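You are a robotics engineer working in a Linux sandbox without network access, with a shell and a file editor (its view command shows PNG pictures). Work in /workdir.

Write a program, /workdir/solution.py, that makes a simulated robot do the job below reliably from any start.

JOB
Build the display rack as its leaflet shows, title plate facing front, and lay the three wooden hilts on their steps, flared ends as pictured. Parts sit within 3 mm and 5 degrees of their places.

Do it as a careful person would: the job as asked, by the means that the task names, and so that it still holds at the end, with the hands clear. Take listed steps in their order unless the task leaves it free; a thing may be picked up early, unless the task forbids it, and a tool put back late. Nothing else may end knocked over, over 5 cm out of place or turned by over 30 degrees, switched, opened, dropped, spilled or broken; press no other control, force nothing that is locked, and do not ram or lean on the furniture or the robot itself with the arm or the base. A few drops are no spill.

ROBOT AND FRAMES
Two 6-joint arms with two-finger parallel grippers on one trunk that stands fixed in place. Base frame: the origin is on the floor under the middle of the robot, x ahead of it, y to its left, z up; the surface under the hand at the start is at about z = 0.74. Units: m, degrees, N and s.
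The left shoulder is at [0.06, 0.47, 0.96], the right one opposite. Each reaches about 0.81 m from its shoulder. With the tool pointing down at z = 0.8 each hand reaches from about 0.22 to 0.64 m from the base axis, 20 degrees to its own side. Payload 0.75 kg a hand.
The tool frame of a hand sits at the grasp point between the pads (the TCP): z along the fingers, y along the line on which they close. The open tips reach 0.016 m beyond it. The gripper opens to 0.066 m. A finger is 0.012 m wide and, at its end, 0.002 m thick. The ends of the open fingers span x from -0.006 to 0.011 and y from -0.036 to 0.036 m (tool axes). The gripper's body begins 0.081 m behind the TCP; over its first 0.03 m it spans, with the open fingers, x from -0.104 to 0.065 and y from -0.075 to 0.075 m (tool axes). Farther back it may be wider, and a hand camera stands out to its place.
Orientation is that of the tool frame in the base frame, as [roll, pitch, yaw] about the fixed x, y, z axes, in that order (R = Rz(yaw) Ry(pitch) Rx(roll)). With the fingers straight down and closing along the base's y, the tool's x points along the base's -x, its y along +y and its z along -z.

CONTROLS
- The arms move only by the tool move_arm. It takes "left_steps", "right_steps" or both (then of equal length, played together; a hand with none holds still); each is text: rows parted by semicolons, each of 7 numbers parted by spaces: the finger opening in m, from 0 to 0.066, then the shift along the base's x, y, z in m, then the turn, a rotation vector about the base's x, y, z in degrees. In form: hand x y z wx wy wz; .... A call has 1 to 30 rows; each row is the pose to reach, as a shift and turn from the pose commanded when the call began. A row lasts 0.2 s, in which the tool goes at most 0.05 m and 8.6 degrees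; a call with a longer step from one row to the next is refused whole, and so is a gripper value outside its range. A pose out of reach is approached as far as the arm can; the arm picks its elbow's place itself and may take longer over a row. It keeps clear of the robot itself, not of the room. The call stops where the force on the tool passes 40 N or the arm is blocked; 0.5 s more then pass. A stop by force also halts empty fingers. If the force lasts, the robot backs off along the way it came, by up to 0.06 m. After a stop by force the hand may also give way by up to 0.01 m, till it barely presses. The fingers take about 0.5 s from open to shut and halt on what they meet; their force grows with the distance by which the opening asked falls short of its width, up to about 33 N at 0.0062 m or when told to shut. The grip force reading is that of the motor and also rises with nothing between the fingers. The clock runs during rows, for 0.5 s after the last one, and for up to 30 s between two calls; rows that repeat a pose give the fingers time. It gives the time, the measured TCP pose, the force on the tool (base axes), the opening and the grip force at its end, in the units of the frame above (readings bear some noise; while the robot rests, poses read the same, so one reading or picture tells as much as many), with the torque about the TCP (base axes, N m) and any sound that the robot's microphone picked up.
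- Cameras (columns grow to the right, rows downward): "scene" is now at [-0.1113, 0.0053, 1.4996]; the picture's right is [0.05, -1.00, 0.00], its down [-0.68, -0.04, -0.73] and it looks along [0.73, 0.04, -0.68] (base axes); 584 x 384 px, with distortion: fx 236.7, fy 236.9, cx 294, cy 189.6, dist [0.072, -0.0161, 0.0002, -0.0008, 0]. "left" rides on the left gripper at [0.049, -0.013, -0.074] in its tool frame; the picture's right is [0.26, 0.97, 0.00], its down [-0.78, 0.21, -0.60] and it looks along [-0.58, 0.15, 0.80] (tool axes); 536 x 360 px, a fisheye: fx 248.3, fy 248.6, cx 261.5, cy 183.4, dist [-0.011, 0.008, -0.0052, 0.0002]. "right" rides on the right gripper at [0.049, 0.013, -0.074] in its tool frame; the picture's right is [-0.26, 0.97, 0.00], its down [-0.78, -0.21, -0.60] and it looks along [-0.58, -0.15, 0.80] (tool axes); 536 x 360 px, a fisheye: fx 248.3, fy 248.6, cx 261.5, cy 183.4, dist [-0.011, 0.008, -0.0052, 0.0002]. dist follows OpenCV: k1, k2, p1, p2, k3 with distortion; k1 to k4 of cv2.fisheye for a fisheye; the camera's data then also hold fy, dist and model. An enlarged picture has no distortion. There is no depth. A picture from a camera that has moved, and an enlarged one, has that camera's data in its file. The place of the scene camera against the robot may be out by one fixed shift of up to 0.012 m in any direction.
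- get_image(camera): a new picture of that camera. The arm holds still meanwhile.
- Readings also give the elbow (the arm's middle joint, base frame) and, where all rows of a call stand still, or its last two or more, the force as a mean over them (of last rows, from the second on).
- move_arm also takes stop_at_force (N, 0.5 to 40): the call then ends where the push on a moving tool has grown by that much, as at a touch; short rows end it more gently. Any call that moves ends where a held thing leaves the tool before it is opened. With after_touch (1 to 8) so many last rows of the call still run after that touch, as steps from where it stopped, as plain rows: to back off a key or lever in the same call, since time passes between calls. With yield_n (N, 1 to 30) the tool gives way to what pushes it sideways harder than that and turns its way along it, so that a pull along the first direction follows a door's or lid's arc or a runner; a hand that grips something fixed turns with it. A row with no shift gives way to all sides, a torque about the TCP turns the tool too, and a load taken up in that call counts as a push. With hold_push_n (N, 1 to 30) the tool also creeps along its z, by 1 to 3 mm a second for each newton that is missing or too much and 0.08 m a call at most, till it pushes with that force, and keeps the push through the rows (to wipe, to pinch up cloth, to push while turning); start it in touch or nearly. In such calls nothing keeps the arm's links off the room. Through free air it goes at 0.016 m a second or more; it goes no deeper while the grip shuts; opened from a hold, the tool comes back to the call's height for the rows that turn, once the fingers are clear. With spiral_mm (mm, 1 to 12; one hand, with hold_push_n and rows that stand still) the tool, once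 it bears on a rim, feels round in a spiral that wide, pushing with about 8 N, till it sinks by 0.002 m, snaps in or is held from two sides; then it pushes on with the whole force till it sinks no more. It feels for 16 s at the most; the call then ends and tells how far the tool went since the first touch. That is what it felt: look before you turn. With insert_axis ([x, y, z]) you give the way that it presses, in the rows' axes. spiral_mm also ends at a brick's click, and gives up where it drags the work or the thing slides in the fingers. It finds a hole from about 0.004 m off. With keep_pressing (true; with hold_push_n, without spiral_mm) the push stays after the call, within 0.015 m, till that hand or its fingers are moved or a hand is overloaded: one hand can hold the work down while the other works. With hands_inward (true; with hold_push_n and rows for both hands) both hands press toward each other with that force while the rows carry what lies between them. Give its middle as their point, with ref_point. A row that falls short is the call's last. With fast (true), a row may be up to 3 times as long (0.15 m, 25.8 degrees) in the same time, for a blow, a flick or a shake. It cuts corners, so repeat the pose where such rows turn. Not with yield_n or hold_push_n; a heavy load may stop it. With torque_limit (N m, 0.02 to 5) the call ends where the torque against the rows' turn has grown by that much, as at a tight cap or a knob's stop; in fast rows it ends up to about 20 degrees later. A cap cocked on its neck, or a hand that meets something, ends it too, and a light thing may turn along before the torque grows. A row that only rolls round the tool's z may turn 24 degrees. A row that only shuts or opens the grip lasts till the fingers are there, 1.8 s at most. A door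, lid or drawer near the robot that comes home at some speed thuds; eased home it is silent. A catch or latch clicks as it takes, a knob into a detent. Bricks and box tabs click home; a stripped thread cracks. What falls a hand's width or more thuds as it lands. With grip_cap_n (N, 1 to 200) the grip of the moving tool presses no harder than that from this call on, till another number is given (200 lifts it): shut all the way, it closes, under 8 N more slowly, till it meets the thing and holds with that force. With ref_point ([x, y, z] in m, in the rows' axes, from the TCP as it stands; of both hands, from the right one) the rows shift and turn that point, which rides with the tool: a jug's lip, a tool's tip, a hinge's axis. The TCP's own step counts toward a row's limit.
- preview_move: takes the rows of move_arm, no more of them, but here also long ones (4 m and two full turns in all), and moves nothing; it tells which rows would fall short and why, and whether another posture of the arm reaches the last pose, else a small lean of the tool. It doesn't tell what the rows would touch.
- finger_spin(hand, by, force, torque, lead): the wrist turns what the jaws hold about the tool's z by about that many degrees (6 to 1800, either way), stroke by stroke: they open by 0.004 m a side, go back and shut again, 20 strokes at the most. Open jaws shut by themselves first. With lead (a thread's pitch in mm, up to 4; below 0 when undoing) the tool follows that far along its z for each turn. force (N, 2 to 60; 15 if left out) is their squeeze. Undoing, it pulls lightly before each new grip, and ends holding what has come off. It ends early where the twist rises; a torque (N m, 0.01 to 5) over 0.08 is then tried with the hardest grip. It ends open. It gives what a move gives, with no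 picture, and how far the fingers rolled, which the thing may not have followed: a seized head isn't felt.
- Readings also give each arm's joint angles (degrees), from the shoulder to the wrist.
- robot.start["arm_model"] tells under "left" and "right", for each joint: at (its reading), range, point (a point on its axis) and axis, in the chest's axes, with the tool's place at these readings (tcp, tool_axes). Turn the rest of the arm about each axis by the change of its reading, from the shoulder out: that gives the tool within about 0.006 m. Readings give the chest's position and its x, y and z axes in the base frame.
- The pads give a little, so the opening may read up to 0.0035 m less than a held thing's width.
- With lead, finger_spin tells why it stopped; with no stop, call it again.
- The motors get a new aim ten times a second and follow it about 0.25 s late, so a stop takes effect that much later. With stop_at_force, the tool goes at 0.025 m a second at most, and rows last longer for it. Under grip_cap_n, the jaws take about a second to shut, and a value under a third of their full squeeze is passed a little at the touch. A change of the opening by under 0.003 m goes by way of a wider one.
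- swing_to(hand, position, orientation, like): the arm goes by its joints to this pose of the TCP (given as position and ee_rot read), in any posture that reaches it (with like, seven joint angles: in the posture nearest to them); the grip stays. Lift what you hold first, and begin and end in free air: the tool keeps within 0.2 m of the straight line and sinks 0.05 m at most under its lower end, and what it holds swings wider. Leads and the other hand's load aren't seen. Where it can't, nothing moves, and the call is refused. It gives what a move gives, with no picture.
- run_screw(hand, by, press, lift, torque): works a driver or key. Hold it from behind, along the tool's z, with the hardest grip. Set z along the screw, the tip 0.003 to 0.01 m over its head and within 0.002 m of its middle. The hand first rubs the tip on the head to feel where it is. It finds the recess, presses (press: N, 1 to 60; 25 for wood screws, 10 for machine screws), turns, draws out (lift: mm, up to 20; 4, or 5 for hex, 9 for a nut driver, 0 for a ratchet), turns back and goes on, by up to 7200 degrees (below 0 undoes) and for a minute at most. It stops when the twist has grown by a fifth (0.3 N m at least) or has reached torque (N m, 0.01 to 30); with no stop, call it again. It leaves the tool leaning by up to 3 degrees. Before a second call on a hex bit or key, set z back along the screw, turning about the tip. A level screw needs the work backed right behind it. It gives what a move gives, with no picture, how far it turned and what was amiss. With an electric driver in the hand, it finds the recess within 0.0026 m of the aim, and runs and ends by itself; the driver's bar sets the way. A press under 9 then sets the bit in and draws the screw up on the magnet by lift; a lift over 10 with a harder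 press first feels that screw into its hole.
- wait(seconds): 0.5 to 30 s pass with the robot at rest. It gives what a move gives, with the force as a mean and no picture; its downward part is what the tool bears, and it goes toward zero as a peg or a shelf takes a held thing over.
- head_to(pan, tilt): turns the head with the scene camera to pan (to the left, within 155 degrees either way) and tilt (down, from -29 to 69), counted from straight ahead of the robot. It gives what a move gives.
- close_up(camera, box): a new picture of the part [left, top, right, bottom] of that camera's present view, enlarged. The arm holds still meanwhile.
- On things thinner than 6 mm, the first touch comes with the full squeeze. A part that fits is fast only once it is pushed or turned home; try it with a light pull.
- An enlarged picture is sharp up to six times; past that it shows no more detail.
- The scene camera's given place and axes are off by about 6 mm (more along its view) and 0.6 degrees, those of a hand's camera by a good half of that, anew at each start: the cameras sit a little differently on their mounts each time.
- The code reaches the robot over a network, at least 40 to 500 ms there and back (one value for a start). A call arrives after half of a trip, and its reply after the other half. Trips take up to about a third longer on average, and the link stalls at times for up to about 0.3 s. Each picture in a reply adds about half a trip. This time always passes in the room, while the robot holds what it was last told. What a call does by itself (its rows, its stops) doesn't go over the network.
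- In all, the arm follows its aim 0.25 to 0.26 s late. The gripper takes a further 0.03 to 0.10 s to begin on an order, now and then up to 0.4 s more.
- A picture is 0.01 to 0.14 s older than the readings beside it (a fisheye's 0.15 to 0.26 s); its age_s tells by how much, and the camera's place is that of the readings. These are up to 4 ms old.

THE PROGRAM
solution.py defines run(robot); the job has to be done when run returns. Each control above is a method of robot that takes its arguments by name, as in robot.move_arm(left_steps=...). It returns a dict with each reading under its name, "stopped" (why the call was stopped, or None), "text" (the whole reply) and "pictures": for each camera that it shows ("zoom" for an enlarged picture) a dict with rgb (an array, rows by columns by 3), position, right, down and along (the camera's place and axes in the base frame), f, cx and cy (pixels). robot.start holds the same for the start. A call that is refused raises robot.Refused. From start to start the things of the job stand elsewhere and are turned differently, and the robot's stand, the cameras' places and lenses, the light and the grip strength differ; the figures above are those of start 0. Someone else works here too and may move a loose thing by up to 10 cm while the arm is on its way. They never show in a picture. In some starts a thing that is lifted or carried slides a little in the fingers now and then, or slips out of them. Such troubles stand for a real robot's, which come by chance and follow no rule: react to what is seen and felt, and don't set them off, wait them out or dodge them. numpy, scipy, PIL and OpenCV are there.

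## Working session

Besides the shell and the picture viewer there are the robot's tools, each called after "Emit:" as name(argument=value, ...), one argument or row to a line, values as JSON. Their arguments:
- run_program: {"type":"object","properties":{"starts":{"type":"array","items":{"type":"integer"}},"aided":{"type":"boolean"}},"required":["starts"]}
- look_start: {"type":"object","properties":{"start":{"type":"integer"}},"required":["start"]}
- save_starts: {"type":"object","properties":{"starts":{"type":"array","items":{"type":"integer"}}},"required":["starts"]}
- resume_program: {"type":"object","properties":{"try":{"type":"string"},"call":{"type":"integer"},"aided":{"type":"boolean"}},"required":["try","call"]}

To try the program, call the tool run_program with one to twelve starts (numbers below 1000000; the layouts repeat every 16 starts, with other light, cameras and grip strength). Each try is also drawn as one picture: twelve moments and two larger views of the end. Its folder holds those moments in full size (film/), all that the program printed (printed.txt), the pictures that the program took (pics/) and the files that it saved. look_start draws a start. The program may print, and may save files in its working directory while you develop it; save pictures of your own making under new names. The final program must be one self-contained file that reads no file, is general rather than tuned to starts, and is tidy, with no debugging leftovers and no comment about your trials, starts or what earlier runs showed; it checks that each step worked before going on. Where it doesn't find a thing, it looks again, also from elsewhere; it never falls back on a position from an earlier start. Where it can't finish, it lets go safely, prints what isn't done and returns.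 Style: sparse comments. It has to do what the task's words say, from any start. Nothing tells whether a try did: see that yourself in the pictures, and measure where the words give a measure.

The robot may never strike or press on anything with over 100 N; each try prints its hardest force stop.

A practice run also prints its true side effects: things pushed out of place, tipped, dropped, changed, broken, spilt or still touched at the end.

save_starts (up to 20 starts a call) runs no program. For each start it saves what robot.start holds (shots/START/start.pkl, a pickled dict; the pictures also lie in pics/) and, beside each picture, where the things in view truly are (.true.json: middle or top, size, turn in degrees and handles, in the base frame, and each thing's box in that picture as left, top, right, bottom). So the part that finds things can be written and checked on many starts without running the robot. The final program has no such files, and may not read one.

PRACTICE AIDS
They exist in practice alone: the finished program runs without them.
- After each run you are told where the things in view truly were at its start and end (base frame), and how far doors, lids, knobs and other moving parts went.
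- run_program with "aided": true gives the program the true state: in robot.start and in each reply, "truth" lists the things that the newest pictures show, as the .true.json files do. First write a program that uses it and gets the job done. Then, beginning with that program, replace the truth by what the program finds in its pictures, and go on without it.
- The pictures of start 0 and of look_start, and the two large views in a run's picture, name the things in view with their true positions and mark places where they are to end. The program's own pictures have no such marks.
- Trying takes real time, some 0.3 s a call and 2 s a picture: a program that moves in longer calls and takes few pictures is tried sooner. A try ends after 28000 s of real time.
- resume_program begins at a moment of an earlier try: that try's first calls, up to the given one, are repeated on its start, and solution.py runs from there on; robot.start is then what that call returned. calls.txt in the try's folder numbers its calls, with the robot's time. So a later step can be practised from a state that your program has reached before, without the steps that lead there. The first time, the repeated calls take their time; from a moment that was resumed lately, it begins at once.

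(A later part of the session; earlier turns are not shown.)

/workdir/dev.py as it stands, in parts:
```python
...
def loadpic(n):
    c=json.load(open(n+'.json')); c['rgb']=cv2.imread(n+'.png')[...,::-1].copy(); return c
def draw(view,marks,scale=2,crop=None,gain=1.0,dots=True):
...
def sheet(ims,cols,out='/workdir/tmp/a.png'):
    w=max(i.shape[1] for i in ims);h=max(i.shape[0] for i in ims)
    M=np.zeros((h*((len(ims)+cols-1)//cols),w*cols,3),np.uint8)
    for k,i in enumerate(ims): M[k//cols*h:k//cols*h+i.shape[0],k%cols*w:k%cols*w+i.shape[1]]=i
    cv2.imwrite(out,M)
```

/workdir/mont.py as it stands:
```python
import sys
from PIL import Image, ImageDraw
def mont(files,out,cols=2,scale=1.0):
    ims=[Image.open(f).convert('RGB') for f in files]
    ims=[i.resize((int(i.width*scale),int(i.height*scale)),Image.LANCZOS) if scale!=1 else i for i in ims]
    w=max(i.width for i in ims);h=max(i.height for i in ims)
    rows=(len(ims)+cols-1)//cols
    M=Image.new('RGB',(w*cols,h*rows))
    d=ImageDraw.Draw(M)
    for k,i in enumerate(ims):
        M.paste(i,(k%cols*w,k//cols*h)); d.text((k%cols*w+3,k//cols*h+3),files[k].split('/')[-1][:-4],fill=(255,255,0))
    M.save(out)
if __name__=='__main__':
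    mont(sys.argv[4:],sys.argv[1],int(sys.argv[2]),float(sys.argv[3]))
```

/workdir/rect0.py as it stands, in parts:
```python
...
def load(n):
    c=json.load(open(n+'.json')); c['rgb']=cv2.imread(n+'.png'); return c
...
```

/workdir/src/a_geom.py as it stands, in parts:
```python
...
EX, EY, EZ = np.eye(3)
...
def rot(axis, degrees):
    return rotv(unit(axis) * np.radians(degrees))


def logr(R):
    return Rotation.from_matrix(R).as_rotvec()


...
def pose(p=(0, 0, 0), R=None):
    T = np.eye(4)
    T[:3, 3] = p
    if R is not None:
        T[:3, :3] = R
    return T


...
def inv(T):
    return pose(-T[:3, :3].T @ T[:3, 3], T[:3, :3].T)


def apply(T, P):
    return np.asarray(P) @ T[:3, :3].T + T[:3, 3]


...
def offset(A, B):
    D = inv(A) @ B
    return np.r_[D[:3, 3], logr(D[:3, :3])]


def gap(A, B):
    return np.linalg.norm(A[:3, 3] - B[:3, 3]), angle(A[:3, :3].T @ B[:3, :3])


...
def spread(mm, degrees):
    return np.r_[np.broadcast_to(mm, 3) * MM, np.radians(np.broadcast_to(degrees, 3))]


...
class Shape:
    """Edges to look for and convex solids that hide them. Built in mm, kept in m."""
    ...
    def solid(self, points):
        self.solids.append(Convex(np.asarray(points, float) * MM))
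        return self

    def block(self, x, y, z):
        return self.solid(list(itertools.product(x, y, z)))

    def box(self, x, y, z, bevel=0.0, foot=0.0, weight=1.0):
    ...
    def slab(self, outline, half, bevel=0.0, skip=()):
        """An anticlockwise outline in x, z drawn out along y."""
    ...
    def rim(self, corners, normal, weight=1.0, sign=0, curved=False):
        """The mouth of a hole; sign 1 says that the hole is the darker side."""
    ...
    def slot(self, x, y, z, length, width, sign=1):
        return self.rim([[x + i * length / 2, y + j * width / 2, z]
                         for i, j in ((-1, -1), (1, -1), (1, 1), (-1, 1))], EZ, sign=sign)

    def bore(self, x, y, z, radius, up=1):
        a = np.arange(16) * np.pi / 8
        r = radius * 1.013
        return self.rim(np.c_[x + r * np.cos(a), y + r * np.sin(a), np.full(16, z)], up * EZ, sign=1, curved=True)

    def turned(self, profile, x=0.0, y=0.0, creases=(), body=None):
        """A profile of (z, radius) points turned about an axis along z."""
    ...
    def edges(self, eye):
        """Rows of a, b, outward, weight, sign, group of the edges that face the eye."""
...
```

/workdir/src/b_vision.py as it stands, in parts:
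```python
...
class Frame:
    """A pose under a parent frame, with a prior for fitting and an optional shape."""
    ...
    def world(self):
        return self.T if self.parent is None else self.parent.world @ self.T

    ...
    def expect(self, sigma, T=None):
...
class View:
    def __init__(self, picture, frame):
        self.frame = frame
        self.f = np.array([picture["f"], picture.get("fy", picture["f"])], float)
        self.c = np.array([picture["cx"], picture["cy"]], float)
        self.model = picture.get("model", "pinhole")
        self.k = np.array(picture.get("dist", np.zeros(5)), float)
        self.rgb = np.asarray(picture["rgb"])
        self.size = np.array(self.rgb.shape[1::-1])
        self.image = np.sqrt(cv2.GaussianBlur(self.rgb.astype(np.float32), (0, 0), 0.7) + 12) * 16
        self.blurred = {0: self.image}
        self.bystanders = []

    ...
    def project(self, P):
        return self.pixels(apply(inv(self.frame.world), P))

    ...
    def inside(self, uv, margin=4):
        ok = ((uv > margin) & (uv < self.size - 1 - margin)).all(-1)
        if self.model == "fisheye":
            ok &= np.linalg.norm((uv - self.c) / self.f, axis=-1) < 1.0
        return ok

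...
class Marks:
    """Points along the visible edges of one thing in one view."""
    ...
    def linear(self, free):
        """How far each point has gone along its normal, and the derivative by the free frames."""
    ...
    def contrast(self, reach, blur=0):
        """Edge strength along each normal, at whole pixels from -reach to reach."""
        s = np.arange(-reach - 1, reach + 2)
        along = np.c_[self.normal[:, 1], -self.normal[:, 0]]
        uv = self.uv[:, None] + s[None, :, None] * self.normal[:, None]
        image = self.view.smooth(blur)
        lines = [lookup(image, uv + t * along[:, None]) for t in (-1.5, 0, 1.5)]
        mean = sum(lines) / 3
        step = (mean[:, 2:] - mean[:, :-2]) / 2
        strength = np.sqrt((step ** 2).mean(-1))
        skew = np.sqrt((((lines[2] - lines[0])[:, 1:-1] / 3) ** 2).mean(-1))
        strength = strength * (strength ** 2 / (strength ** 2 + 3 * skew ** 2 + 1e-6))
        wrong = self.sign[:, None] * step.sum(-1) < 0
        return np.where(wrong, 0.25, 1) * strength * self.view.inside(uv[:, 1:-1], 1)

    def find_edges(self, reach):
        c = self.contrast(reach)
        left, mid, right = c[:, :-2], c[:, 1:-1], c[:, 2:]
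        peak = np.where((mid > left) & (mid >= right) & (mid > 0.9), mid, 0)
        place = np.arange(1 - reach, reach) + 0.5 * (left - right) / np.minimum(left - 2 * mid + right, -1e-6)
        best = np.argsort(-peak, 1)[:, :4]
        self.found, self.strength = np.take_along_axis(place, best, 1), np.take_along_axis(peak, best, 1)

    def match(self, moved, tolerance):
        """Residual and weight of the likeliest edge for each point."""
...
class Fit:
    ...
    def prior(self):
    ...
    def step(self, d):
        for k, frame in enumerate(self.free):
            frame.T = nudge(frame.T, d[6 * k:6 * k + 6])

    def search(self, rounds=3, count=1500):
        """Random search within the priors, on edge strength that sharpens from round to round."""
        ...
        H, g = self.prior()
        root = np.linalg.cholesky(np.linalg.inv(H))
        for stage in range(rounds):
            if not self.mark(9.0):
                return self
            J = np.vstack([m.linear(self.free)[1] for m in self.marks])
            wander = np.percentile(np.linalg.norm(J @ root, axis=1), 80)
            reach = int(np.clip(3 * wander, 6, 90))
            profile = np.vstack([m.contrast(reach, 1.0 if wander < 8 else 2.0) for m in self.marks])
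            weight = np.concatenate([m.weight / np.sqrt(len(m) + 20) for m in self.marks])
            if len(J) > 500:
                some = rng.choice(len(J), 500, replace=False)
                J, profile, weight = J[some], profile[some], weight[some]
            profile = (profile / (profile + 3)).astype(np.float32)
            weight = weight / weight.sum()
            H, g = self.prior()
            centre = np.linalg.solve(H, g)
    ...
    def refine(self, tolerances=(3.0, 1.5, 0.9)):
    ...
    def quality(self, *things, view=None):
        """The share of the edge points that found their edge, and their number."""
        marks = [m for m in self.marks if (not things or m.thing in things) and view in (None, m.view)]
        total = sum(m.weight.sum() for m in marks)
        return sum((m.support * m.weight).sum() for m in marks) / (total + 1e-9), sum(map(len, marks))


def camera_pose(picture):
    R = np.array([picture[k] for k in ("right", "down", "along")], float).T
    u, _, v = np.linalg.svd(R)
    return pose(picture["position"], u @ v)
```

```bash
cd /workdir; cat > fitgeo.py <<'E'
from dev import *
D=dict(mat_x0=-175,mat_x1=305,mat_y=437,pl_x=97.5,pl_y=150,pl_h=19,pl_b=1.0,slot_x=14,slot_y=70,slot_l=81,slot_w=13,ps_x=-82.5,ps_l=81,ps_w=4,
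 dow_r=9,dow_h=13,dow_a=107.5,dow_b=120,dow_c=67.5,dow_d=160,
 sh_x0=-134.5,sh_x1=-62.5,sh_y=275,sh_dy=65,sh_l=34,sh_w=28,sh_h=11,sh_ml=22,sh_mw=11,sh_b=0.8,
 ph_x0=14,ph_x1=95,ph_y=356,ph_s=26,ph_h=20,ph_r=4.5,
 th_x=-152.5,th_l=90,th_w=12,th_h=8,uh_x=57.5,uh_l=100,uh_w=28,uh_h=15,uh_y=215,uh_dy=70,
 rb_x=114,rb_y0=-245,rb_y1=-365,rb_l=26,rb_w=8,rb_h=10,
 up_t=19,up_l=75,up_s0=-25,up_s1=25,up_h0=30,up_h1=60,up_h2=90,up_b=0.4,mo_l=22,mo_w=10,mo_x0=-50,mo_x1=0,mo_x2=50,win_x=50,win_z=48,win_l=25,win_h=15,
 sa_l=21,sa_t=8,sa_h=21,sa_v=4,sa_f=17,sa_tl=10.5,sa_tw=4.5,sa_th=10,sa_b=0.3,
 pg_r0=4,pg_z0=20,pg_r1=10.5,pg_z1=25,pg_z2=30,pg_r2=6,pg_z3=44,pg_z4=49,pg_r3=7.5,pg_z5=58.5,pg_r4=6.5,pg_z6=60,
 ra_l=116,ra_w=12,ra_h=7,ra_hx=96,ra_r=4.5,ra_b=0.5,tp_l=40,tp_t=1.5,tp_h=30)
if os.path.exists('geo.json'): D.update(json.load(open('geo.json')))
def build(name,D):
    g=type('G',(),D)
    s=Shape()
    if name=='mat':
        s.box((g.mat_x0,g.mat_x1),(-g.mat_y,g.mat_y),(-12,0),0.5)
        for i,j in itertools.product((-1,1),(-1,1)):
            for x,y in ((g.dow_a,g.dow_b),(g.dow_c,g.dow_d)): s.turned([(0,g.dow_r),(g.dow_h,g.dow_r),(g.dow_h,0)],i*x,j*y,creases=(1,))
        for x in (g.sh_x0,g.sh_x1):
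            for k in (-1,0,1):
                y=g.sh_y+k*g.sh_dy
                s.box((x-g.sh_l/2,x+g.sh_l/2),(y-g.sh_w/2,y+g.sh_w/2),(0,g.sh_h),g.sh_b).slot(x,y,g.sh_h,g.sh_ml,g.sh_mw)
        for x in (g.ph_x0,g.ph_x1):
            s.box((x-g.ph_s/2,x+g.ph_s/2),(g.ph_y-g.ph_s/2,g.ph_y+g.ph_s/2),(0,g.ph_h),g.sh_b).bore(x,g.ph_y,g.ph_h,g.ph_r)
        s.box((g.th_x-g.th_w/2,g.th_x+g.th_w/2),(-g.th_l/2,g.th_l/2),(0,g.th_h),g.sh_b)
        for y in (g.uh_y,g.uh_y+g.uh_dy): s.box((g.uh_x-g.uh_l/2,g.uh_x+g.uh_l/2),(y-g.uh_w/2,y+g.uh_w/2),(0,g.uh_h),g.sh_b)
        for y in (g.rb_y0,g.rb_y1): s.box((g.rb_x-g.rb_l/2,g.rb_x+g.rb_l/2),(y-g.rb_w/2,y+g.rb_w/2),(0,g.rb_h),g.sh_b)
    if name=='plinth':
        s.tone=1
        s.box((-g.pl_x,g.pl_x),(-g.pl_y,g.pl_y),(0,g.pl_h),g.pl_b)
        for j in (-1,1): s.slot(g.slot_x,j*g.slot_y,g.pl_h,g.slot_l,g.slot_w)
        s.slot(g.ps_x,0,g.pl_h,g.ps_w,g.ps_l)
    if name=='upright':
        s.slab([(-g.up_l,0),(g.up_l,0),(g.up_l,g.up_h2),(g.up_s1,g.up_h2),(g.up_s1,g.up_h1),(g.up_s0,g.up_h1),(g.up_s0,g.up_h0),(-g.up_l,g.up_h0)],g.up_t/2,g.up_b)
        t=(-g.up_t/2,g.up_t/2)
        for x0,z,mx in ((-g.up_l,g.up_h0,g.mo_x0),(g.up_s0,g.up_h1,g.mo_x1),(g.up_s1,g.up_h2,g.mo_x2)):
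            s.block((x0,g.up_l),t,(0,z)).slot(mx,0,z,g.mo_l,g.mo_w)
        for y in t: s.rim([[g.win_x+i*g.win_l/2,y,g.win_z+j*g.win_h/2] for i,j in ((-1,-1),(1,-1),(1,1),(-1,1))],np.sign(y)*EY)
    if name=='saddle':
        s.tone=1
        o=[(-g.sa_l,0),(g.sa_l,0),(g.sa_l,g.sa_h),(g.sa_f,g.sa_h),(0,g.sa_v),(-g.sa_f,g.sa_h),(-g.sa_l,g.sa_h)]
        s.slab(o,g.sa_t,g.sa_b)
        for k in (-1,1): s.solid([(k*x,y,z) for x,z in o[1:5]+[(0,0)] for y in (-g.sa_t,g.sa_t)])
        s.slab([(-g.sa_tl,-g.sa_th),(g.sa_tl,-g.sa_th),(g.sa_tl,0),(-g.sa_tl,0)],g.sa_tw,g.sa_b,skip=(2,)).block((-g.sa_tl,g.sa_tl),(-g.sa_tw,g.sa_tw),(-g.sa_th,1))
    if name=='peg':
        s.tone=1
        p=[(0,0),(0,g.pg_r0),(g.pg_z0,g.pg_r0),(g.pg_z0,g.pg_r1),(g.pg_z1,g.pg_r1),(g.pg_z2,g.pg_r2),(g.pg_z3,g.pg_r2),(g.pg_z4,g.pg_r3),(g.pg_z5,g.pg_r3),(g.pg_z6,g.pg_r4),(g.pg_z6,0)]
        s.turned(p,body=[p[:3],p[3:6],p[5:7],p[6:]],creases=(4,))
    if name=='rail':
        s.box((-g.ra_l,g.ra_l),(-g.ra_w,g.ra_w),(-g.ra_h,g.ra_h),g.ra_b,foot=0.3)
        for k in (-1,1): s.bore(k*g.ra_hx,0,g.ra_h,g.ra_r)
    if name=='plate':
        s.box((-g.tp_t,g.tp_t),(-g.tp_l,g.tp_l),(0,g.tp_h),0.3)
    if name=='hilt':
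        s.turned([(-105,17),(105,17)]); s.cones=[]
    if name=='leaflet':
        s.solid([(x,y,z) for x,z in ((148,0),(250,330),(260,0)) for y in (-221,163)])
    return s
def fingers(w):
    s=Shape()
    for k in (-1,1):
        s.solid([(x,k*(w/2+y),z) for x,y,z in ((-3,-2,18),(4,-2,18),(0,5,18),(-26,-2,-62),(24,-2,-62),(-26,45,-62),(24,45,-62),(10,40,-35),(-14,-2,-10),(13,-2,-10))])
    s.block((-104,12),(-75,75),(-110,-62))
    return s
def truth_all(s):
    seen={}
    for c in ('scene','left','right'):
        for t in json.load(open(f'/workdir/shots/{s%16}/pics/000_{c}.true.json'))['things']: seen[(t['name'],tuple(t['centre']))]=t
    return list(seen.values())
def make_world(start,S):
    tr=truth_all(start); P=[t for t in tr if t['name']=='walnut plinth'][0]['centre']
    O=np.array([np.round((P[0]-0.0055)/0.05)*0.05+0.0055,P[1],0.752])
    mat=Frame(pose(O),None,S['mat'],'mat'); th=[mat]
    th.append(Frame(np.eye(4),mat,S['plinth'],'plinth').expect(spread([0.5,0.5,0.02],[0.01,0.01,0.1])))
    th.append(Frame(np.eye(4),mat,S['leaflet'],'leaflet'))
    for t in tr:
        c=np.array(t['centre'])-O; n=t['name']; R=rot(EZ,t['yaw']+90)
        if n=='stepped upright': th.append(Frame(pose(c*[1,1,0]+[0,0,.016]),mat,S['upright'],'upright').expect(spread([0.5,0.3,0.5],[0.1,0.1,0.2])))
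        if n=='hilt saddle' and t['tilt']<5: th.append(Frame(pose(c-[0,0,.0055],R),mat,S['saddle'],'saddle').expect(spread([0.5,0.5,0.3],[0.1+t['tilt'],0.1+t['tilt'],0.4])))
        if n=='locking peg': th.append(Frame(pose(c-[0,0,.030]),mat,S['peg'],'peg').expect(spread([0.5,0.5,0.05],[0.1,0.1,0.1])))
        if n=='oak tie rail': th.append(Frame(pose(c,rot(EZ,t['yaw'])),mat,S['rail'],'rail').expect(spread([0.5,0.5,0.1],[0.1,0.1,0.4])))
        if n=='brass title plate': th.append(Frame(pose(c-[0,0,.015]),mat,S['plate'],'plate').expect(spread([0.5,0.5,0.1],[0.1,0.5,0.2])))
        if 'wooden hilt' in n: th.append(Frame(pose(c,rot(EZ,t['yaw'])@rot(EY,90)),mat,S['hilt'],'hilt'))
    return th
NAMES='mat plinth upright saddle peg rail plate hilt leaflet'.split()
def stations(run,start,S):
    """groups of pictures taken from one camera pose"""
    out=[]; fing=fingers(66); last=None
    for f in sorted(glob.glob(run+'/pics/*.png')):
        if '000_' in f: continue
        c=loadpic(f[:-4]); kind=f[:-4].split('_')[-1]; T=camera_pose(c)
        if kind!='zoom': cam=kind
        if last is None or gap(last['read'],T)[0]>1e-3 or gap(last['read'],T)[1]>0.05 or kind!='zoom':
            fr=Frame(T).expect(spread(5,0.6) if cam=='scene' else spread(8,3)); last=dict(frame=fr,read=T,views=[],cam=cam,name=f[:-4],start=start); out.append(last)
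        v=View(c,last['frame']); v.name=f[:-4]; v.blurred={0:v.image}
        if cam!='scene':
            sg=1 if cam=='left' else -1
            Tm=camera_pose(dict(position=[.049,-.013*sg,-.074],right=[.26*sg,.97,0],down=[-.78,.21*sg,-.6],along=[-.58,.15*sg,.8]))
            v.bystanders=[Frame(inv(Tm),last['frame'],fing,grow=0.002)]
        last['views'].append(v)
    return out
if __name__=='__main__':
    S={n:build(n,D) for n in NAMES}
    import time
    res={}
    for run,start in (('runs/006_start0',0),('runs/006_start20',20),('runs/005_start0',0)):
        th=make_world(start,S); look=[t for t in th if t.name not in('hilt','leaflet')]
        for st in stations(run,start,S):
            t0=time.time()
            if st['cam']=='scene' and '005' in run: continue
            F=Fit(st['views'][:1] if st['cam']!='scene' else st['views'][1:],look,th,[st['frame']]).search().refine()
            F=Fit(st['views'],look,th,[st['frame']]).refine((4,2,1))
            d=offset(st['read'],st['frame'].T)
            print(st['name'][5:],np.array(F.quality()),d[:3]*1000,np.degrees(d[3:]),round(time.time()-t0,1))
            res[st['name']]=(st['frame'].T,F.quality()[0])
            for v in st['views']:
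                cv2.imwrite('tmp/o_%s_%s.png'%(run[5:],v.name.split('/')[-1]),draw(v,F.marks)); v.blurred={0:v.image}
    pickle.dump(res,open('cams.pkl','wb'))
E
python3 fitgeo.py | awk 'NR<28 || NR>100'
```

```text
006_start0/pics/003_scene [   0.6 4833. ] [-7.36  1.08 -4.61] [-0.5   0.08  0.58] 5.2
006_start0/pics/011_left [   0.59 1155.  ] [ -2.08  -0.75 -14.07] [ 0.89 -1.25 -3.07] 2.1
006_start0/pics/014_left [   0.56 1670.  ] [-2.35  3.62 -8.73] [-0.13  0.05 -3.61] 2.4
006_start0/pics/018_left [   0.59 1030.  ] [ -1.01   4.47 -11.78] [ 3.1   1.45 -1.29] 2.1
006_start0/pics/021_left [   0.44 1387.  ] [ 1.62  2.25 -9.99] [ 2.64  0.98 -2.15] 1.8
006_start0/pics/025_left [   0.51 1850.  ] [-8.47  0.82 -5.36] [-2.64  1.64 -2.4 ] 1.6
006_start0/pics/031_left [  0.62 819.  ] [-6.62  1.32 -5.7 ] [-2.34  1.47 -2.38] 1.5
006_start0/pics/037_left [  0.62 848.  ] [-6.91  1.88 -6.12] [-2.51  1.5  -2.44] 1.4
006_start0/pics/043_left [  0.62 821.  ] [-6.58  1.7  -5.92] [-2.55  1.44 -2.45] 1.4
006_start0/pics/049_left [  0.62 814.  ] [-6.43  1.69 -5.96] [-2.6   1.34 -2.5 ] 1.4
006_start0/pics/051_left [   0.54 1671.  ] [ -6.39  -0.1  -10.12] [-0.59  3.35 -1.45] 1.8
006_start0/pics/056_left [   0.51 1634.  ] [-2.63  4.34 -9.86] [ 2.41  1.83 -2.15] 1.9
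006_start0/pics/059_left [   0.58 1973.  ] [ -6.59   4.35 -10.39] [ 1.88  1.74 -2.15] 1.8
006_start0/pics/063_left [   0.47 1429.  ] [-6.75 -0.07 -8.96] [-1.45  0.32 -3.26] 2.0
006_start0/pics/067_left [   0.58 1635.  ] [-5.37  3.35 -7.19] [-0.72  3.37 -1.14] 2.0
006_start0/pics/073_left [  0.61 904.  ] [-4.75  4.49 -7.73] [-0.4   3.42 -1.08] 1.8
006_start0/pics/079_left [  0.59 926.  ] [-5.14  4.06 -6.78] [-0.59  3.42 -1.09] 2.0
006_start0/pics/085_left [  0.59 862.  ] [-5.54  3.67 -6.61] [-0.59  3.24 -1.18] 1.3
006_start0/pics/091_left [  0.6 893. ] [-5.22  4.7  -7.08] [-0.39  3.38 -1.03] 1.4
006_start0/pics/095_left [   0.61 1166.  ] [ -2.69   1.07 -12.98] [ 1.79  0.39 -3.36] 1.5
006_start0/pics/098_left [   0.51 1546.  ] [ -5.25  -0.7  -12.39] [ 0.26 -0.41 -3.61] 1.9
006_start0/pics/102_left [   0.53 1775.  ] [-5.74  6.31 -8.02] [ 2.1   2.21 -2.31] 1.7
006_start0/pics/107_left [   0.54 1991.  ] [-6.08  0.03 -7.92] [-1.04  3.41 -1.2 ] 1.8
006_start0/pics/112_right [  0.61 727.  ] [-1.78 -5.66 -6.02] [ 1.83 -1.01  3.03] 1.7
006_start0/pics/116_right [  0.65 177.  ] [13.09 -0.91  4.17] [ 1.57 -2.18  2.27] 1.0
006_start0/pics/119_right [  0.58 581.  ] [11.49  1.69  4.73] [ 0.68 -1.99  2.35] 1.6
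006_start0/pics/122_right [  0.65 739.  ] [-3.45 -4.22 -3.36] [ 1.98 -1.75  2.71] 1.5
```

```bash
cd /workdir; ls tmp | grep o_006_start0 | head -12 | tr '\n' ' '; python3 mont.py tmp/a.png 2 0.7 tmp/o_006_start0_{005_zoom,006_zoom,014_left,015_zoom}.png
```

```text
o_006_start0_003_scene.png o_006_start0_004_zoom.png o_006_start0_005_zoom.png o_006_start0_006_zoom.png o_006_start0_007_zoom.png o_006_start0_008_zoom.png o_006_start0_011_left.png o_006_start0_012_zoom.png o_006_start0_014_left.png o_006_start0_015_zoom.png o_006_start0_018_left.png o_006_start0_019_zoom.png 
```

View /workdir/tmp/a.png

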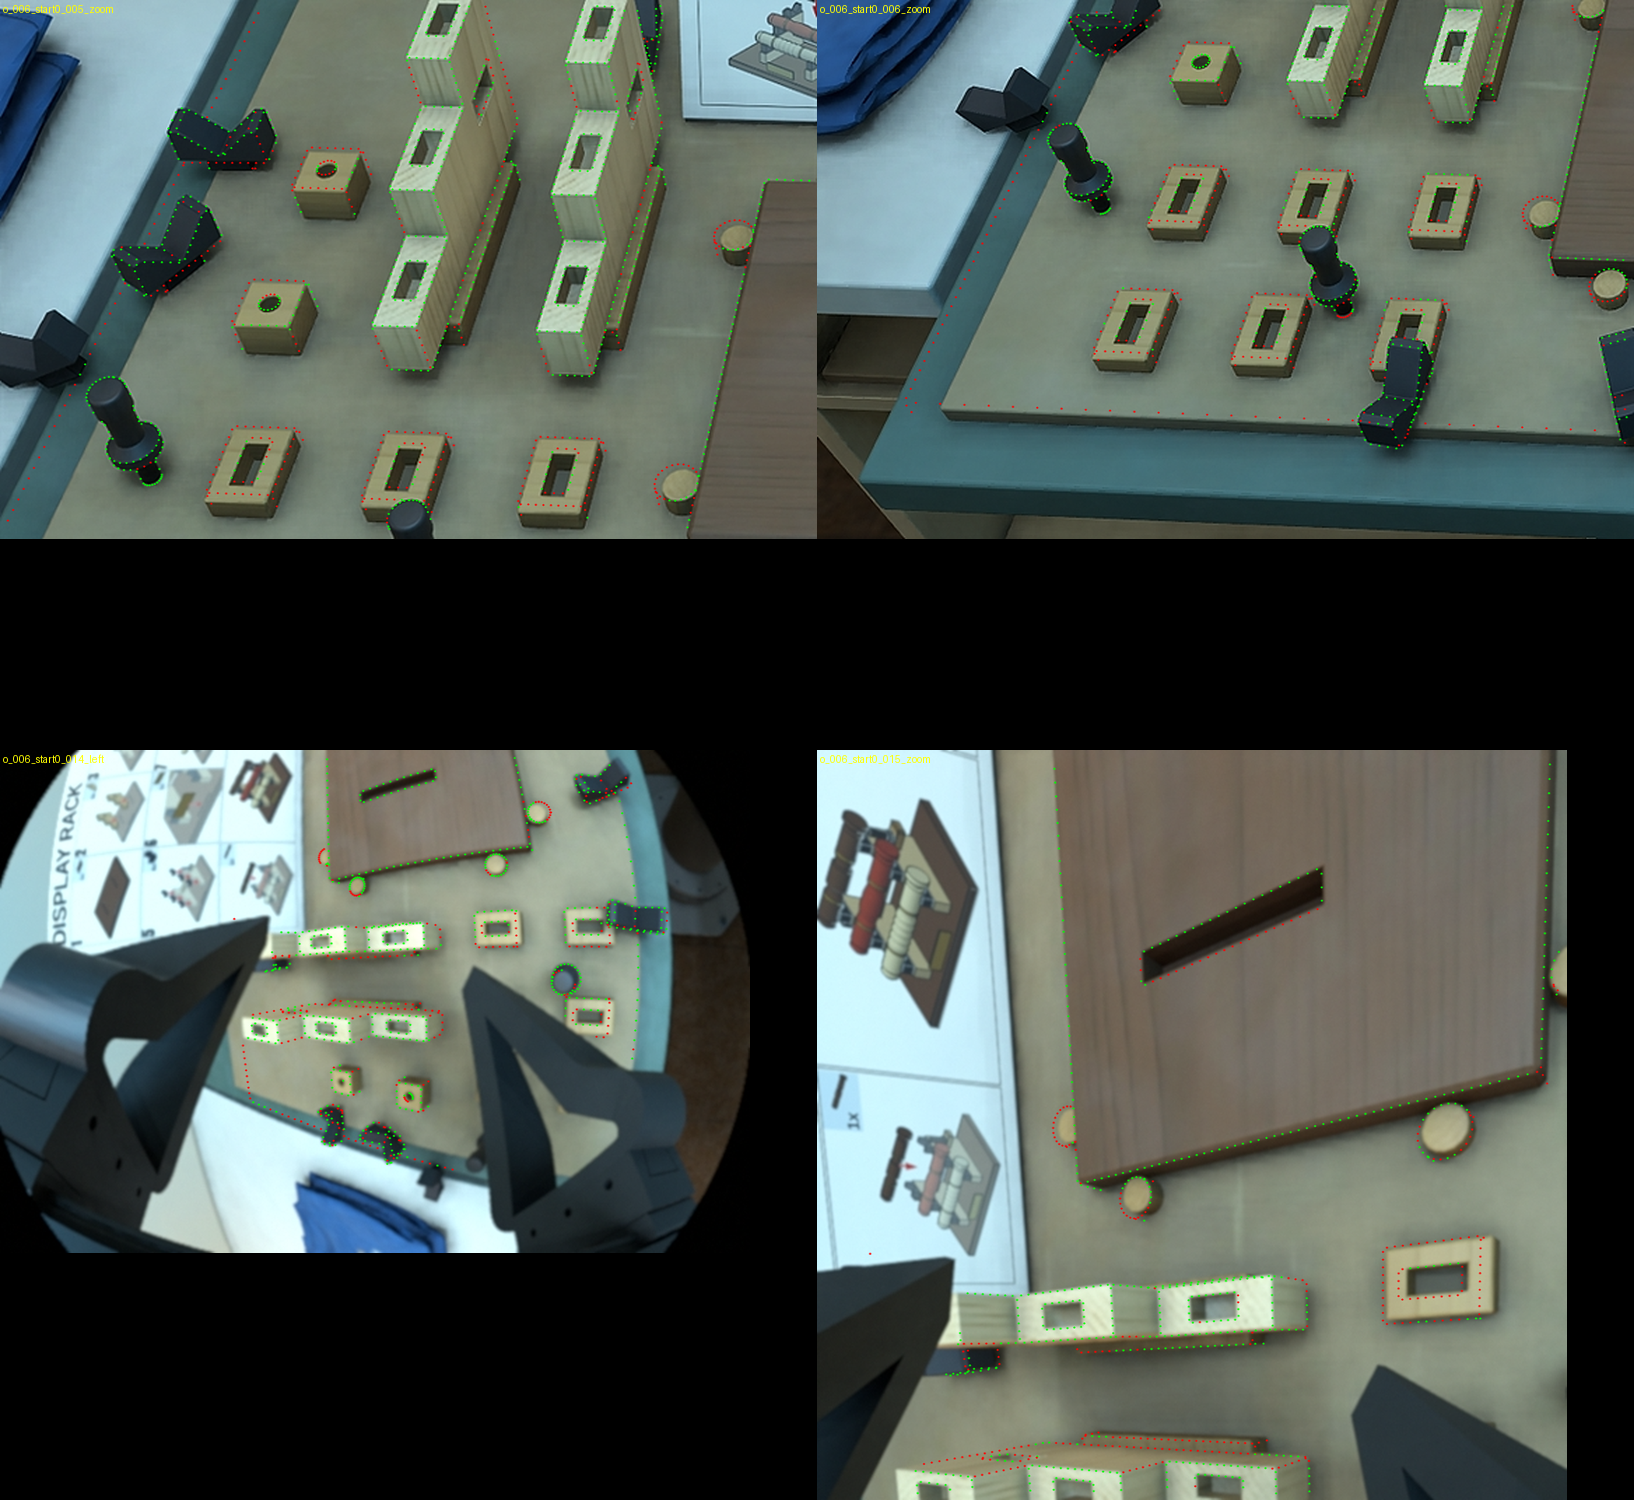

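```bash
cd /workdir; cat > bundle.py <<'E'
from fitgeo import *
import time
if not os.path.exists('geo.json'):
    D.update(sh_x0=-137.5,sh_x1=-65.5,dow_r=7.5,dow_a=105.5,dow_d=158,dow_c=67.5,mat_y=420,mat_x0=-180,ph_x0=12,ph_x1=92,ph_y=355,mat_x1=290)
S={n:build(n,D) for n in NAMES}
cams=pickle.load(open('cams.pkl','rb'))
own={}
for k in D:
    D2=dict(D); D2[k]+=0.02
    for n in NAMES:
        s=build(n,D2)
        if len(s.rows) and not np.allclose(s.table,S[n].table,atol=1e-9,rtol=0): own.setdefault(n,[]).append(k)
keys=list(D); D0=dict(D)
fixed=['pl_x','pl_y','pl_h','up_l','pg_z6','tp_l','tp_h']
W=[];worlds={}
for run,start in (('runs/006_start0',0),('runs/006_start20',20),('runs/005_start0',0)):
    if start not in worlds: worlds[start]=make_world(start,S)
    for st in stations(run,start,S):
        if st['name'] in cams and cams[st['name']][1]>0.4 and len(st['views'])>1:
            st['frame'].T=cams[st['name']][0]; W.append(st)
            if st['cam']=='scene': st['views']=st['views'][1:]
objs=[t for th in worlds.values() for t in th if t.name not in('mat','hilt','leaflet')]
free=objs+[st['frame'] for st in W]; idx={id(f):i for i,f in enumerate(free)}; n=6*len(free)
for tol in map(float,sys.argv[1:]):
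    t0=time.time()
    S.update({k:build(k,D) for k in NAMES})
    for th in worlds.values():
        for t in th: t.shape=S[t.name]
    SP={(nm,k):build(nm,{**D,k:D[k]+0.02}) for nm in own for k in own[nm]}
    H=np.zeros((n+len(keys),)*2); g=np.zeros(len(H))
    H[:n,:n],g[:n]=Fit([],[],[],free).prior()
    for i,k in enumerate(keys):
        w=1e6 if k in fixed else 1/(0.3**2 if k.endswith('_b') and k!='dow_b' else 2**2); H[n+i,n+i]=w; g[n+i]=w*(D0[k]-D[k])
    Q={}
    for st in W:
        th=worlds[st['start']]; st['marks']=[]
        for v in st['views']:
            for t in th:
                if t.name in('hilt','leaflet'): continue
                m=Marks(v,t,th)
                if not len(m): continue
                st['marks'].append(m)
                m.find_edges(int(3*tol+4)); fr=[st['frame']]+([t] if id(t) in idx else [])
                mv,J=m.linear(fr); r,w=m.match(mv,tol)
                cols=[6*idx[id(f)]+j for f in fr for j in range(6)]
                eye=apply(inv(t.world),v.frame.world[:3,3]); e0=t.shape.edges(eye); Js=[]
                for k in own[t.name]:
                    e=SP[t.name,k].edges(eye)
                    if e.shape!=e0.shape or np.abs(e[:,:6]-e0[:,:6]).max()>2e-4: Js.append(np.zeros(len(m)))
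                    else:
                        e=e[m.index]; P=e[:,:3]+m.share[:,None]*(e[:,3:6]-e[:,:3])
                        Js.append(((v.project(apply(t.world,P))-m.uv)*m.normal).sum(1)/0.02)
                    cols.append(n+keys.index(k))
                J=np.c_[J,np.array(Js).T]
                H[np.ix_(cols,cols)]+=J.T@(J*w[:,None]); g[cols]+=J.T@(r*w)
                Q.setdefault(t.name,[]).extend(m.support)
    C=np.linalg.inv(H); d=C@g
    Fit([],[],[],free).step(d[:n])
    for i,k in enumerate(keys): D[k]+=d[n+i]
    print(tol,{k:round(float(np.mean(v)),2) for k,v in Q.items()},round(time.time()-t0))
print(' '.join('%s=%.2f(%.2f)'%(k,D[k],np.sqrt(C[n+i,n+i])) for i,k in enumerate(keys)))
json.dump(D,open('geo.json','w'))
for st in W:
    cams[st['name']]=(st['frame'].T,1)
    for v in st['views']: cv2.imwrite('tmp/o_%s_%s.png'%(v.name.split('/')[1],v.name.split('/')[-1]),draw(v,st['marks']))
pickle.dump(cams,open('cams.pkl','wb'))
for t in objs:
    if t.name in('plinth','upright','plate'): print(t.name,t.T[:3,3]*1000,np.degrees(logr(t.T[:3,:3])))
E
python3 bundle.py 3 3 2 2 2 1.5 1.5 1 1 1 1
```

```text
3.0 {'mat': 0.71, 'plinth': 0.88, 'upright': 0.81, 'saddle': 0.76, 'plate': 0.86, 'peg': 0.82, 'rail': 0.76} 20
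3.0 {'mat': 0.8, 'plinth': 0.92, 'upright': 0.84, 'saddle': 0.79, 'plate': 0.88, 'peg': 0.83, 'rail': 0.82} 22
2.0 {'mat': 0.79, 'plinth': 0.9, 'upright': 0.82, 'saddle': 0.76, 'plate': 0.85, 'peg': 0.8, 'rail': 0.81} 30
2.0 {'mat': 0.8, 'plinth': 0.91, 'upright': 0.82, 'saddle': 0.76, 'plate': 0.85, 'peg': 0.8, 'rail': 0.82} 28
2.0 {'mat': 0.8, 'plinth': 0.9, 'upright': 0.82, 'saddle': 0.76, 'plate': 0.85, 'peg': 0.8, 'rail': 0.82} 30
1.5 {'mat': 0.78, 'plinth': 0.9, 'upright': 0.8, 'saddle': 0.73, 'plate': 0.83, 'peg': 0.78, 'rail': 0.8} 22
1.5 {'mat': 0.78, 'plinth': 0.9, 'upright': 0.8, 'saddle': 0.73, 'plate': 0.83, 'peg': 0.78, 'rail': 0.8} 18
1.0 {'mat': 0.73, 'plinth': 0.86, 'upright': 0.76, 'saddle': 0.69, 'plate': 0.78, 'peg': 0.73, 'rail': 0.76} 19
1.0 {'mat': 0.74, 'plinth': 0.86, 'upright': 0.76, 'saddle': 0.69, 'plate': 0.78, 'peg': 0.73, 'rail': 0.76} 30
1.0 {'mat': 0.74, 'plinth': 0.86, 'upright': 0.76, 'saddle': 0.69, 'plate': 0.78, 'peg': 0.73, 'rail': 0.76} 35
1.0 {'mat': 0.74, 'plinth': 0.87, 'upright': 0.76, 'saddle': 0.69, 'plate': 0.78, 'peg': 0.73, 'rail': 0.76} 34
mat_x0=-177.13(0.04) mat_x1=286.59(0.77) mat_y=419.46(0.08) pl_x=97.50(0.00) pl_y=150.00(0.00) pl_h=19.00(0.00) pl_b=2.61(0.15) slot_x=12.62(0.05) slot_y=69.91(0.02) slot_l=80.30(0.05) slot_w=12.36(0.03) ps_x=-83.27(0.04) ps_l=81.02(0.08) ps_w=3.88(0.03) dow_r=7.63(0.01) dow_h=10.64(0.03) dow_a=105.85(0.03) dow_b=119.94(0.03) dow_c=67.41(0.02) dow_d=158.38(0.03) sh_x0=-137.38(0.04) sh_x1=-65.41(0.03) sh_y=275.00(0.05) sh_dy=65.06(0.02) sh_l=36.40(0.03) sh_w=25.54(0.03) sh_h=11.56(0.04) sh_ml=20.90(0.03) sh_mw=9.84(0.02) sh_b=0.41(0.05) ph_x0=12.59(0.04) ph_x1=92.42(0.05) ph_y=354.99(0.06) ph_s=24.61(0.03) ph_h=20.26(0.05) ph_r=4.35(0.02) th_x=-152.33(0.04) th_l=91.05(0.07) th_w=14.18(0.05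) th_h=7.12(0.08) uh_x=57.56(0.05) uh_l=97.37(0.07) uh_w=29.20(0.04) uh_h=14.88(0.07) uh_y=214.91(0.05) uh_dy=70.03(0.04) rb_x=112.52(0.09) rb_y0=-244.75(0.09) rb_y1=-364.87(0.11) rb_l=27.95(0.12) rb_w=7.83(0.08) rb_h=9.36(0.13) up_t=19.08(0.02) up_l=75.00(0.00) up_s0=-24.81(0.03) up_s1=25.37(0.04) up_h0=29.44(0.05) up_h1=59.17(0.05) up_h2=89.05(0.06) up_b=0.47(0.05) mo_l=20.36(0.03) mo_w=9.22(0.02) mo_x0=-49.96(0.03) mo_x1=0.22(0.03) mo_x2=50.34(0.04) win_x=46.97(0.04) win_z=45.74(0.07) win_l=24.76(0.07) win_h=14.27(0.08) sa_l=20.93(0.02) sa_t=8.04(0.02) sa_h=20.15(0.06) sa_v=3.91(0.08) sa_f=16.31(0.02) sa_tl=10.05(0.05) sa_tw=4.68(0.06) sa_th=10.24(0.09) sa_b=0.91(0.07) pg_r0=3.57(0.03) pg_z0=19.96(0.08) pg_r1=10.30(0.02) pg_z1=24.40(0.07) pg_z2=29.15(0.31) pg_r2=5.62(0.04) pg_z3=44.00(2.00) pg_z4=49.00(2.00) pg_r3=7.36(0.02) pg_z5=58.34(0.11) pg_r4=5.79(0.11) pg_z6=60.00(0.00) ra_l=115.81(0.08) ra_w=12.33(0.07) ra_h=6.41(0.07) ra_hx=90.79(0.08) ra_r=3.91(0.04) ra_b=1.09(0.19) tp_l=40.00(0.00) tp_t=1.38(0.02) tp_h=30.00(0.00)
plinth [-0.16  0.05 -0.01] [0.01 0.01 0.  ]
upright [ 57.71 214.88  16.49] [-0.13 -0.14 -0.01]
upright [ 57.76 284.96  16.35] [-0.02 -0.15  0.03]
plate [-152.33    0.04   -0.06] [-0.02 -0.15 -0.01]
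plinth [-0.08  0.05  0.  ] [0.   0.01 0.02]
upright [ 57.72 214.9   16.38] [-0.15 -0.08  0.01]
upright [ 57.74 284.93  16.27] [-0.07 -0.09 -0.01]
plate [-152.3    -0.05   -0.01] [-0.02 -0.31  0.05]
```

```bash
cd /workdir; python3 - <<'E'
s=open('src/b_vision.py').read()
s=s.replace("self.image = np.sqrt(cv2.GaussianBlur(self.rgb.astype(np.float32), (0, 0), 0.7) + 12) * 16","self.image = cv2.GaussianBlur(self.rgb.astype(np.float32), (0, 0), 0.7)")
s=s.replace('''        """Edge strength along each normal, at whole pixels from -reach to reach."""''','''        """Edge strength along each normal at whole pixels, and its gain for the brightness there."""''')
s=s.replace("        return np.where(wrong, 0.25, 1) * strength * self.view.inside(uv[:, 1:-1], 1)","        gain = 8 / np.sqrt(mean[:, 1:-1].mean(-1) + 12)\n        return np.where(wrong, 0.25, 1) * strength * self.view.inside(uv[:, 1:-1], 1), gain")
s=s.replace("        c = self.contrast(reach)\n","        c, gain = self.contrast(reach)\n")
s=s.replace("        peak = np.where((mid > left) & (mid >= right) & (mid > 0.9), mid, 0)","        level = mid * gain[:, 1:-1]\n        peak = np.where((mid > left) & (mid >= right) & (level > 0.9), level, 0)")
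s=s.replace("np.vstack([m.contrast(reach, 1.0 if wander < 8 else 2.0) for m in self.marks])","np.vstack([np.multiply(*m.contrast(reach, 1.0 if wander < 8 else 2.0)) for m in self.marks])")
open('src/b_vision.py','w').write(s)
import json
D=json.load(open('geo.json')); D.update(pl_b=1.0,sa_b=0.5,ra_b=0.6,ra_h=7,ra_w=12,sh_b=0.6,up_b=0.5,mat_x1=300); json.dump(D,open('geo.json','w'))
s=open('bundle.py').read().replace("fixed=['pl_x','pl_y','pl_h',","fixed=['pl_b','sa_b','ra_b','sh_b','up_b','pl_h','slot_y','sh_y',"); open('bundle.py','w').write(s)
E
python3 bundle.py 2 1.5 1 1 1 | tail -9; python3 - <<'E'
import sys; sys.path.insert(0,'/workdir')
from dev import *
ims=[cv2.imread('/workdir/tmp/o_%s.png'%n) for n in ('006_start20_007_zoom','005_start0_032_zoom','005_start0_015_zoom','005_start0_024_zoom')]
sheet([ims[0][0:330,250:1000],ims[1][470:920,40:600],ims[2][400:880,350:700],ims[3][450:800,280:720]],2)
E
```

```text
mat_x0=-177.05(0.03) mat_x1=299.48(0.45) mat_y=419.46(0.04) pl_x=97.17(0.02) pl_y=150.01(0.02) pl_h=19.00(0.00) pl_b=1.00(0.00) slot_x=13.06(0.03) slot_y=69.91(0.00) slot_l=80.60(0.05) slot_w=12.57(0.03) ps_x=-82.91(0.03) ps_l=81.29(0.07) ps_w=4.08(0.03) dow_r=7.56(0.01) dow_h=10.99(0.03) dow_a=105.86(0.02) dow_b=120.01(0.02) dow_c=67.40(0.02) dow_d=158.46(0.02) sh_x0=-137.38(0.03) sh_x1=-65.42(0.03) sh_y=275.00(0.00) sh_dy=65.05(0.01) sh_l=36.40(0.03) sh_w=25.54(0.02) sh_h=11.98(0.04) sh_ml=21.08(0.03) sh_mw=10.00(0.02) sh_b=0.60(0.00) ph_x0=12.60(0.04) ph_x1=92.43(0.04) ph_y=354.97(0.02) ph_s=24.64(0.03) ph_h=20.63(0.05) ph_r=4.47(0.02) th_x=-152.31(0.03) th_l=91.14(0.07) th_w=14.33(0.05) th_h=7.50(0.08) uh_x=57.56(0.05) uh_l=97.41(0.07) uh_w=29.23(0.04) uh_h=15.26(0.06) uh_y=214.91(0.03) uh_dy=70.02(0.04) rb_x=112.51(0.09) rb_y0=-244.72(0.08) rb_y1=-364.88(0.10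) rb_l=28.10(0.11) rb_w=7.87(0.08) rb_h=9.97(0.12) up_t=19.00(0.02) up_l=75.00(0.00) up_s0=-24.84(0.03) up_s1=25.31(0.03) up_h0=29.43(0.04) up_h1=59.16(0.05) up_h2=89.08(0.05) up_b=0.50(0.00) mo_l=20.52(0.03) mo_w=9.36(0.02) mo_x0=-49.98(0.03) mo_x1=0.18(0.03) mo_x2=50.28(0.04) win_x=46.98(0.04) win_z=45.73(0.06) win_l=24.88(0.07) win_h=14.40(0.08) sa_l=20.88(0.01) sa_t=7.98(0.01) sa_h=20.10(0.05) sa_v=3.86(0.07) sa_f=16.35(0.02) sa_tl=9.97(0.05) sa_tw=4.61(0.06) sa_th=10.26(0.10) sa_b=0.50(0.00) pg_r0=3.58(0.03) pg_z0=20.23(0.08) pg_r1=10.35(0.02) pg_z1=24.75(0.07) pg_z2=29.48(0.31) pg_r2=5.65(0.04) pg_z3=43.44(0.32) pg_z4=49.09(0.17) pg_r3=7.42(0.03) pg_z5=58.34(0.16) pg_r4=6.51(0.07) pg_z6=60.00(0.00) ra_l=115.72(0.07) ra_w=12.12(0.04) ra_h=6.41(0.06) ra_hx=90.88(0.08) ra_r=4.04(0.04) ra_b=0.60(0.00) tp_l=40.00(0.00) tp_t=1.37(0.02) tp_h=30.00(0.00)
plinth [-0.45  0.05 -0.04] [-0.   -0.01  0.02]
upright [ 57.7  214.87  16.82] [-0.13 -0.11 -0.01]
upright [ 57.75 284.94  16.68] [-0.02 -0.11  0.03]
plate [-152.26    0.08    0.05] [-0.01 -0.19 -0.03]
plinth [-0.33  0.06 -0.04] [-0.01 -0.    0.02]
upright [ 57.69 214.95  16.74] [-0.11 -0.05  0.02]
upright [ 57.73 284.93  16.63] [-0.04 -0.07 -0.  ]
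plate [-152.33   -0.08    0.12] [-0.03 -0.16  0.03]
```

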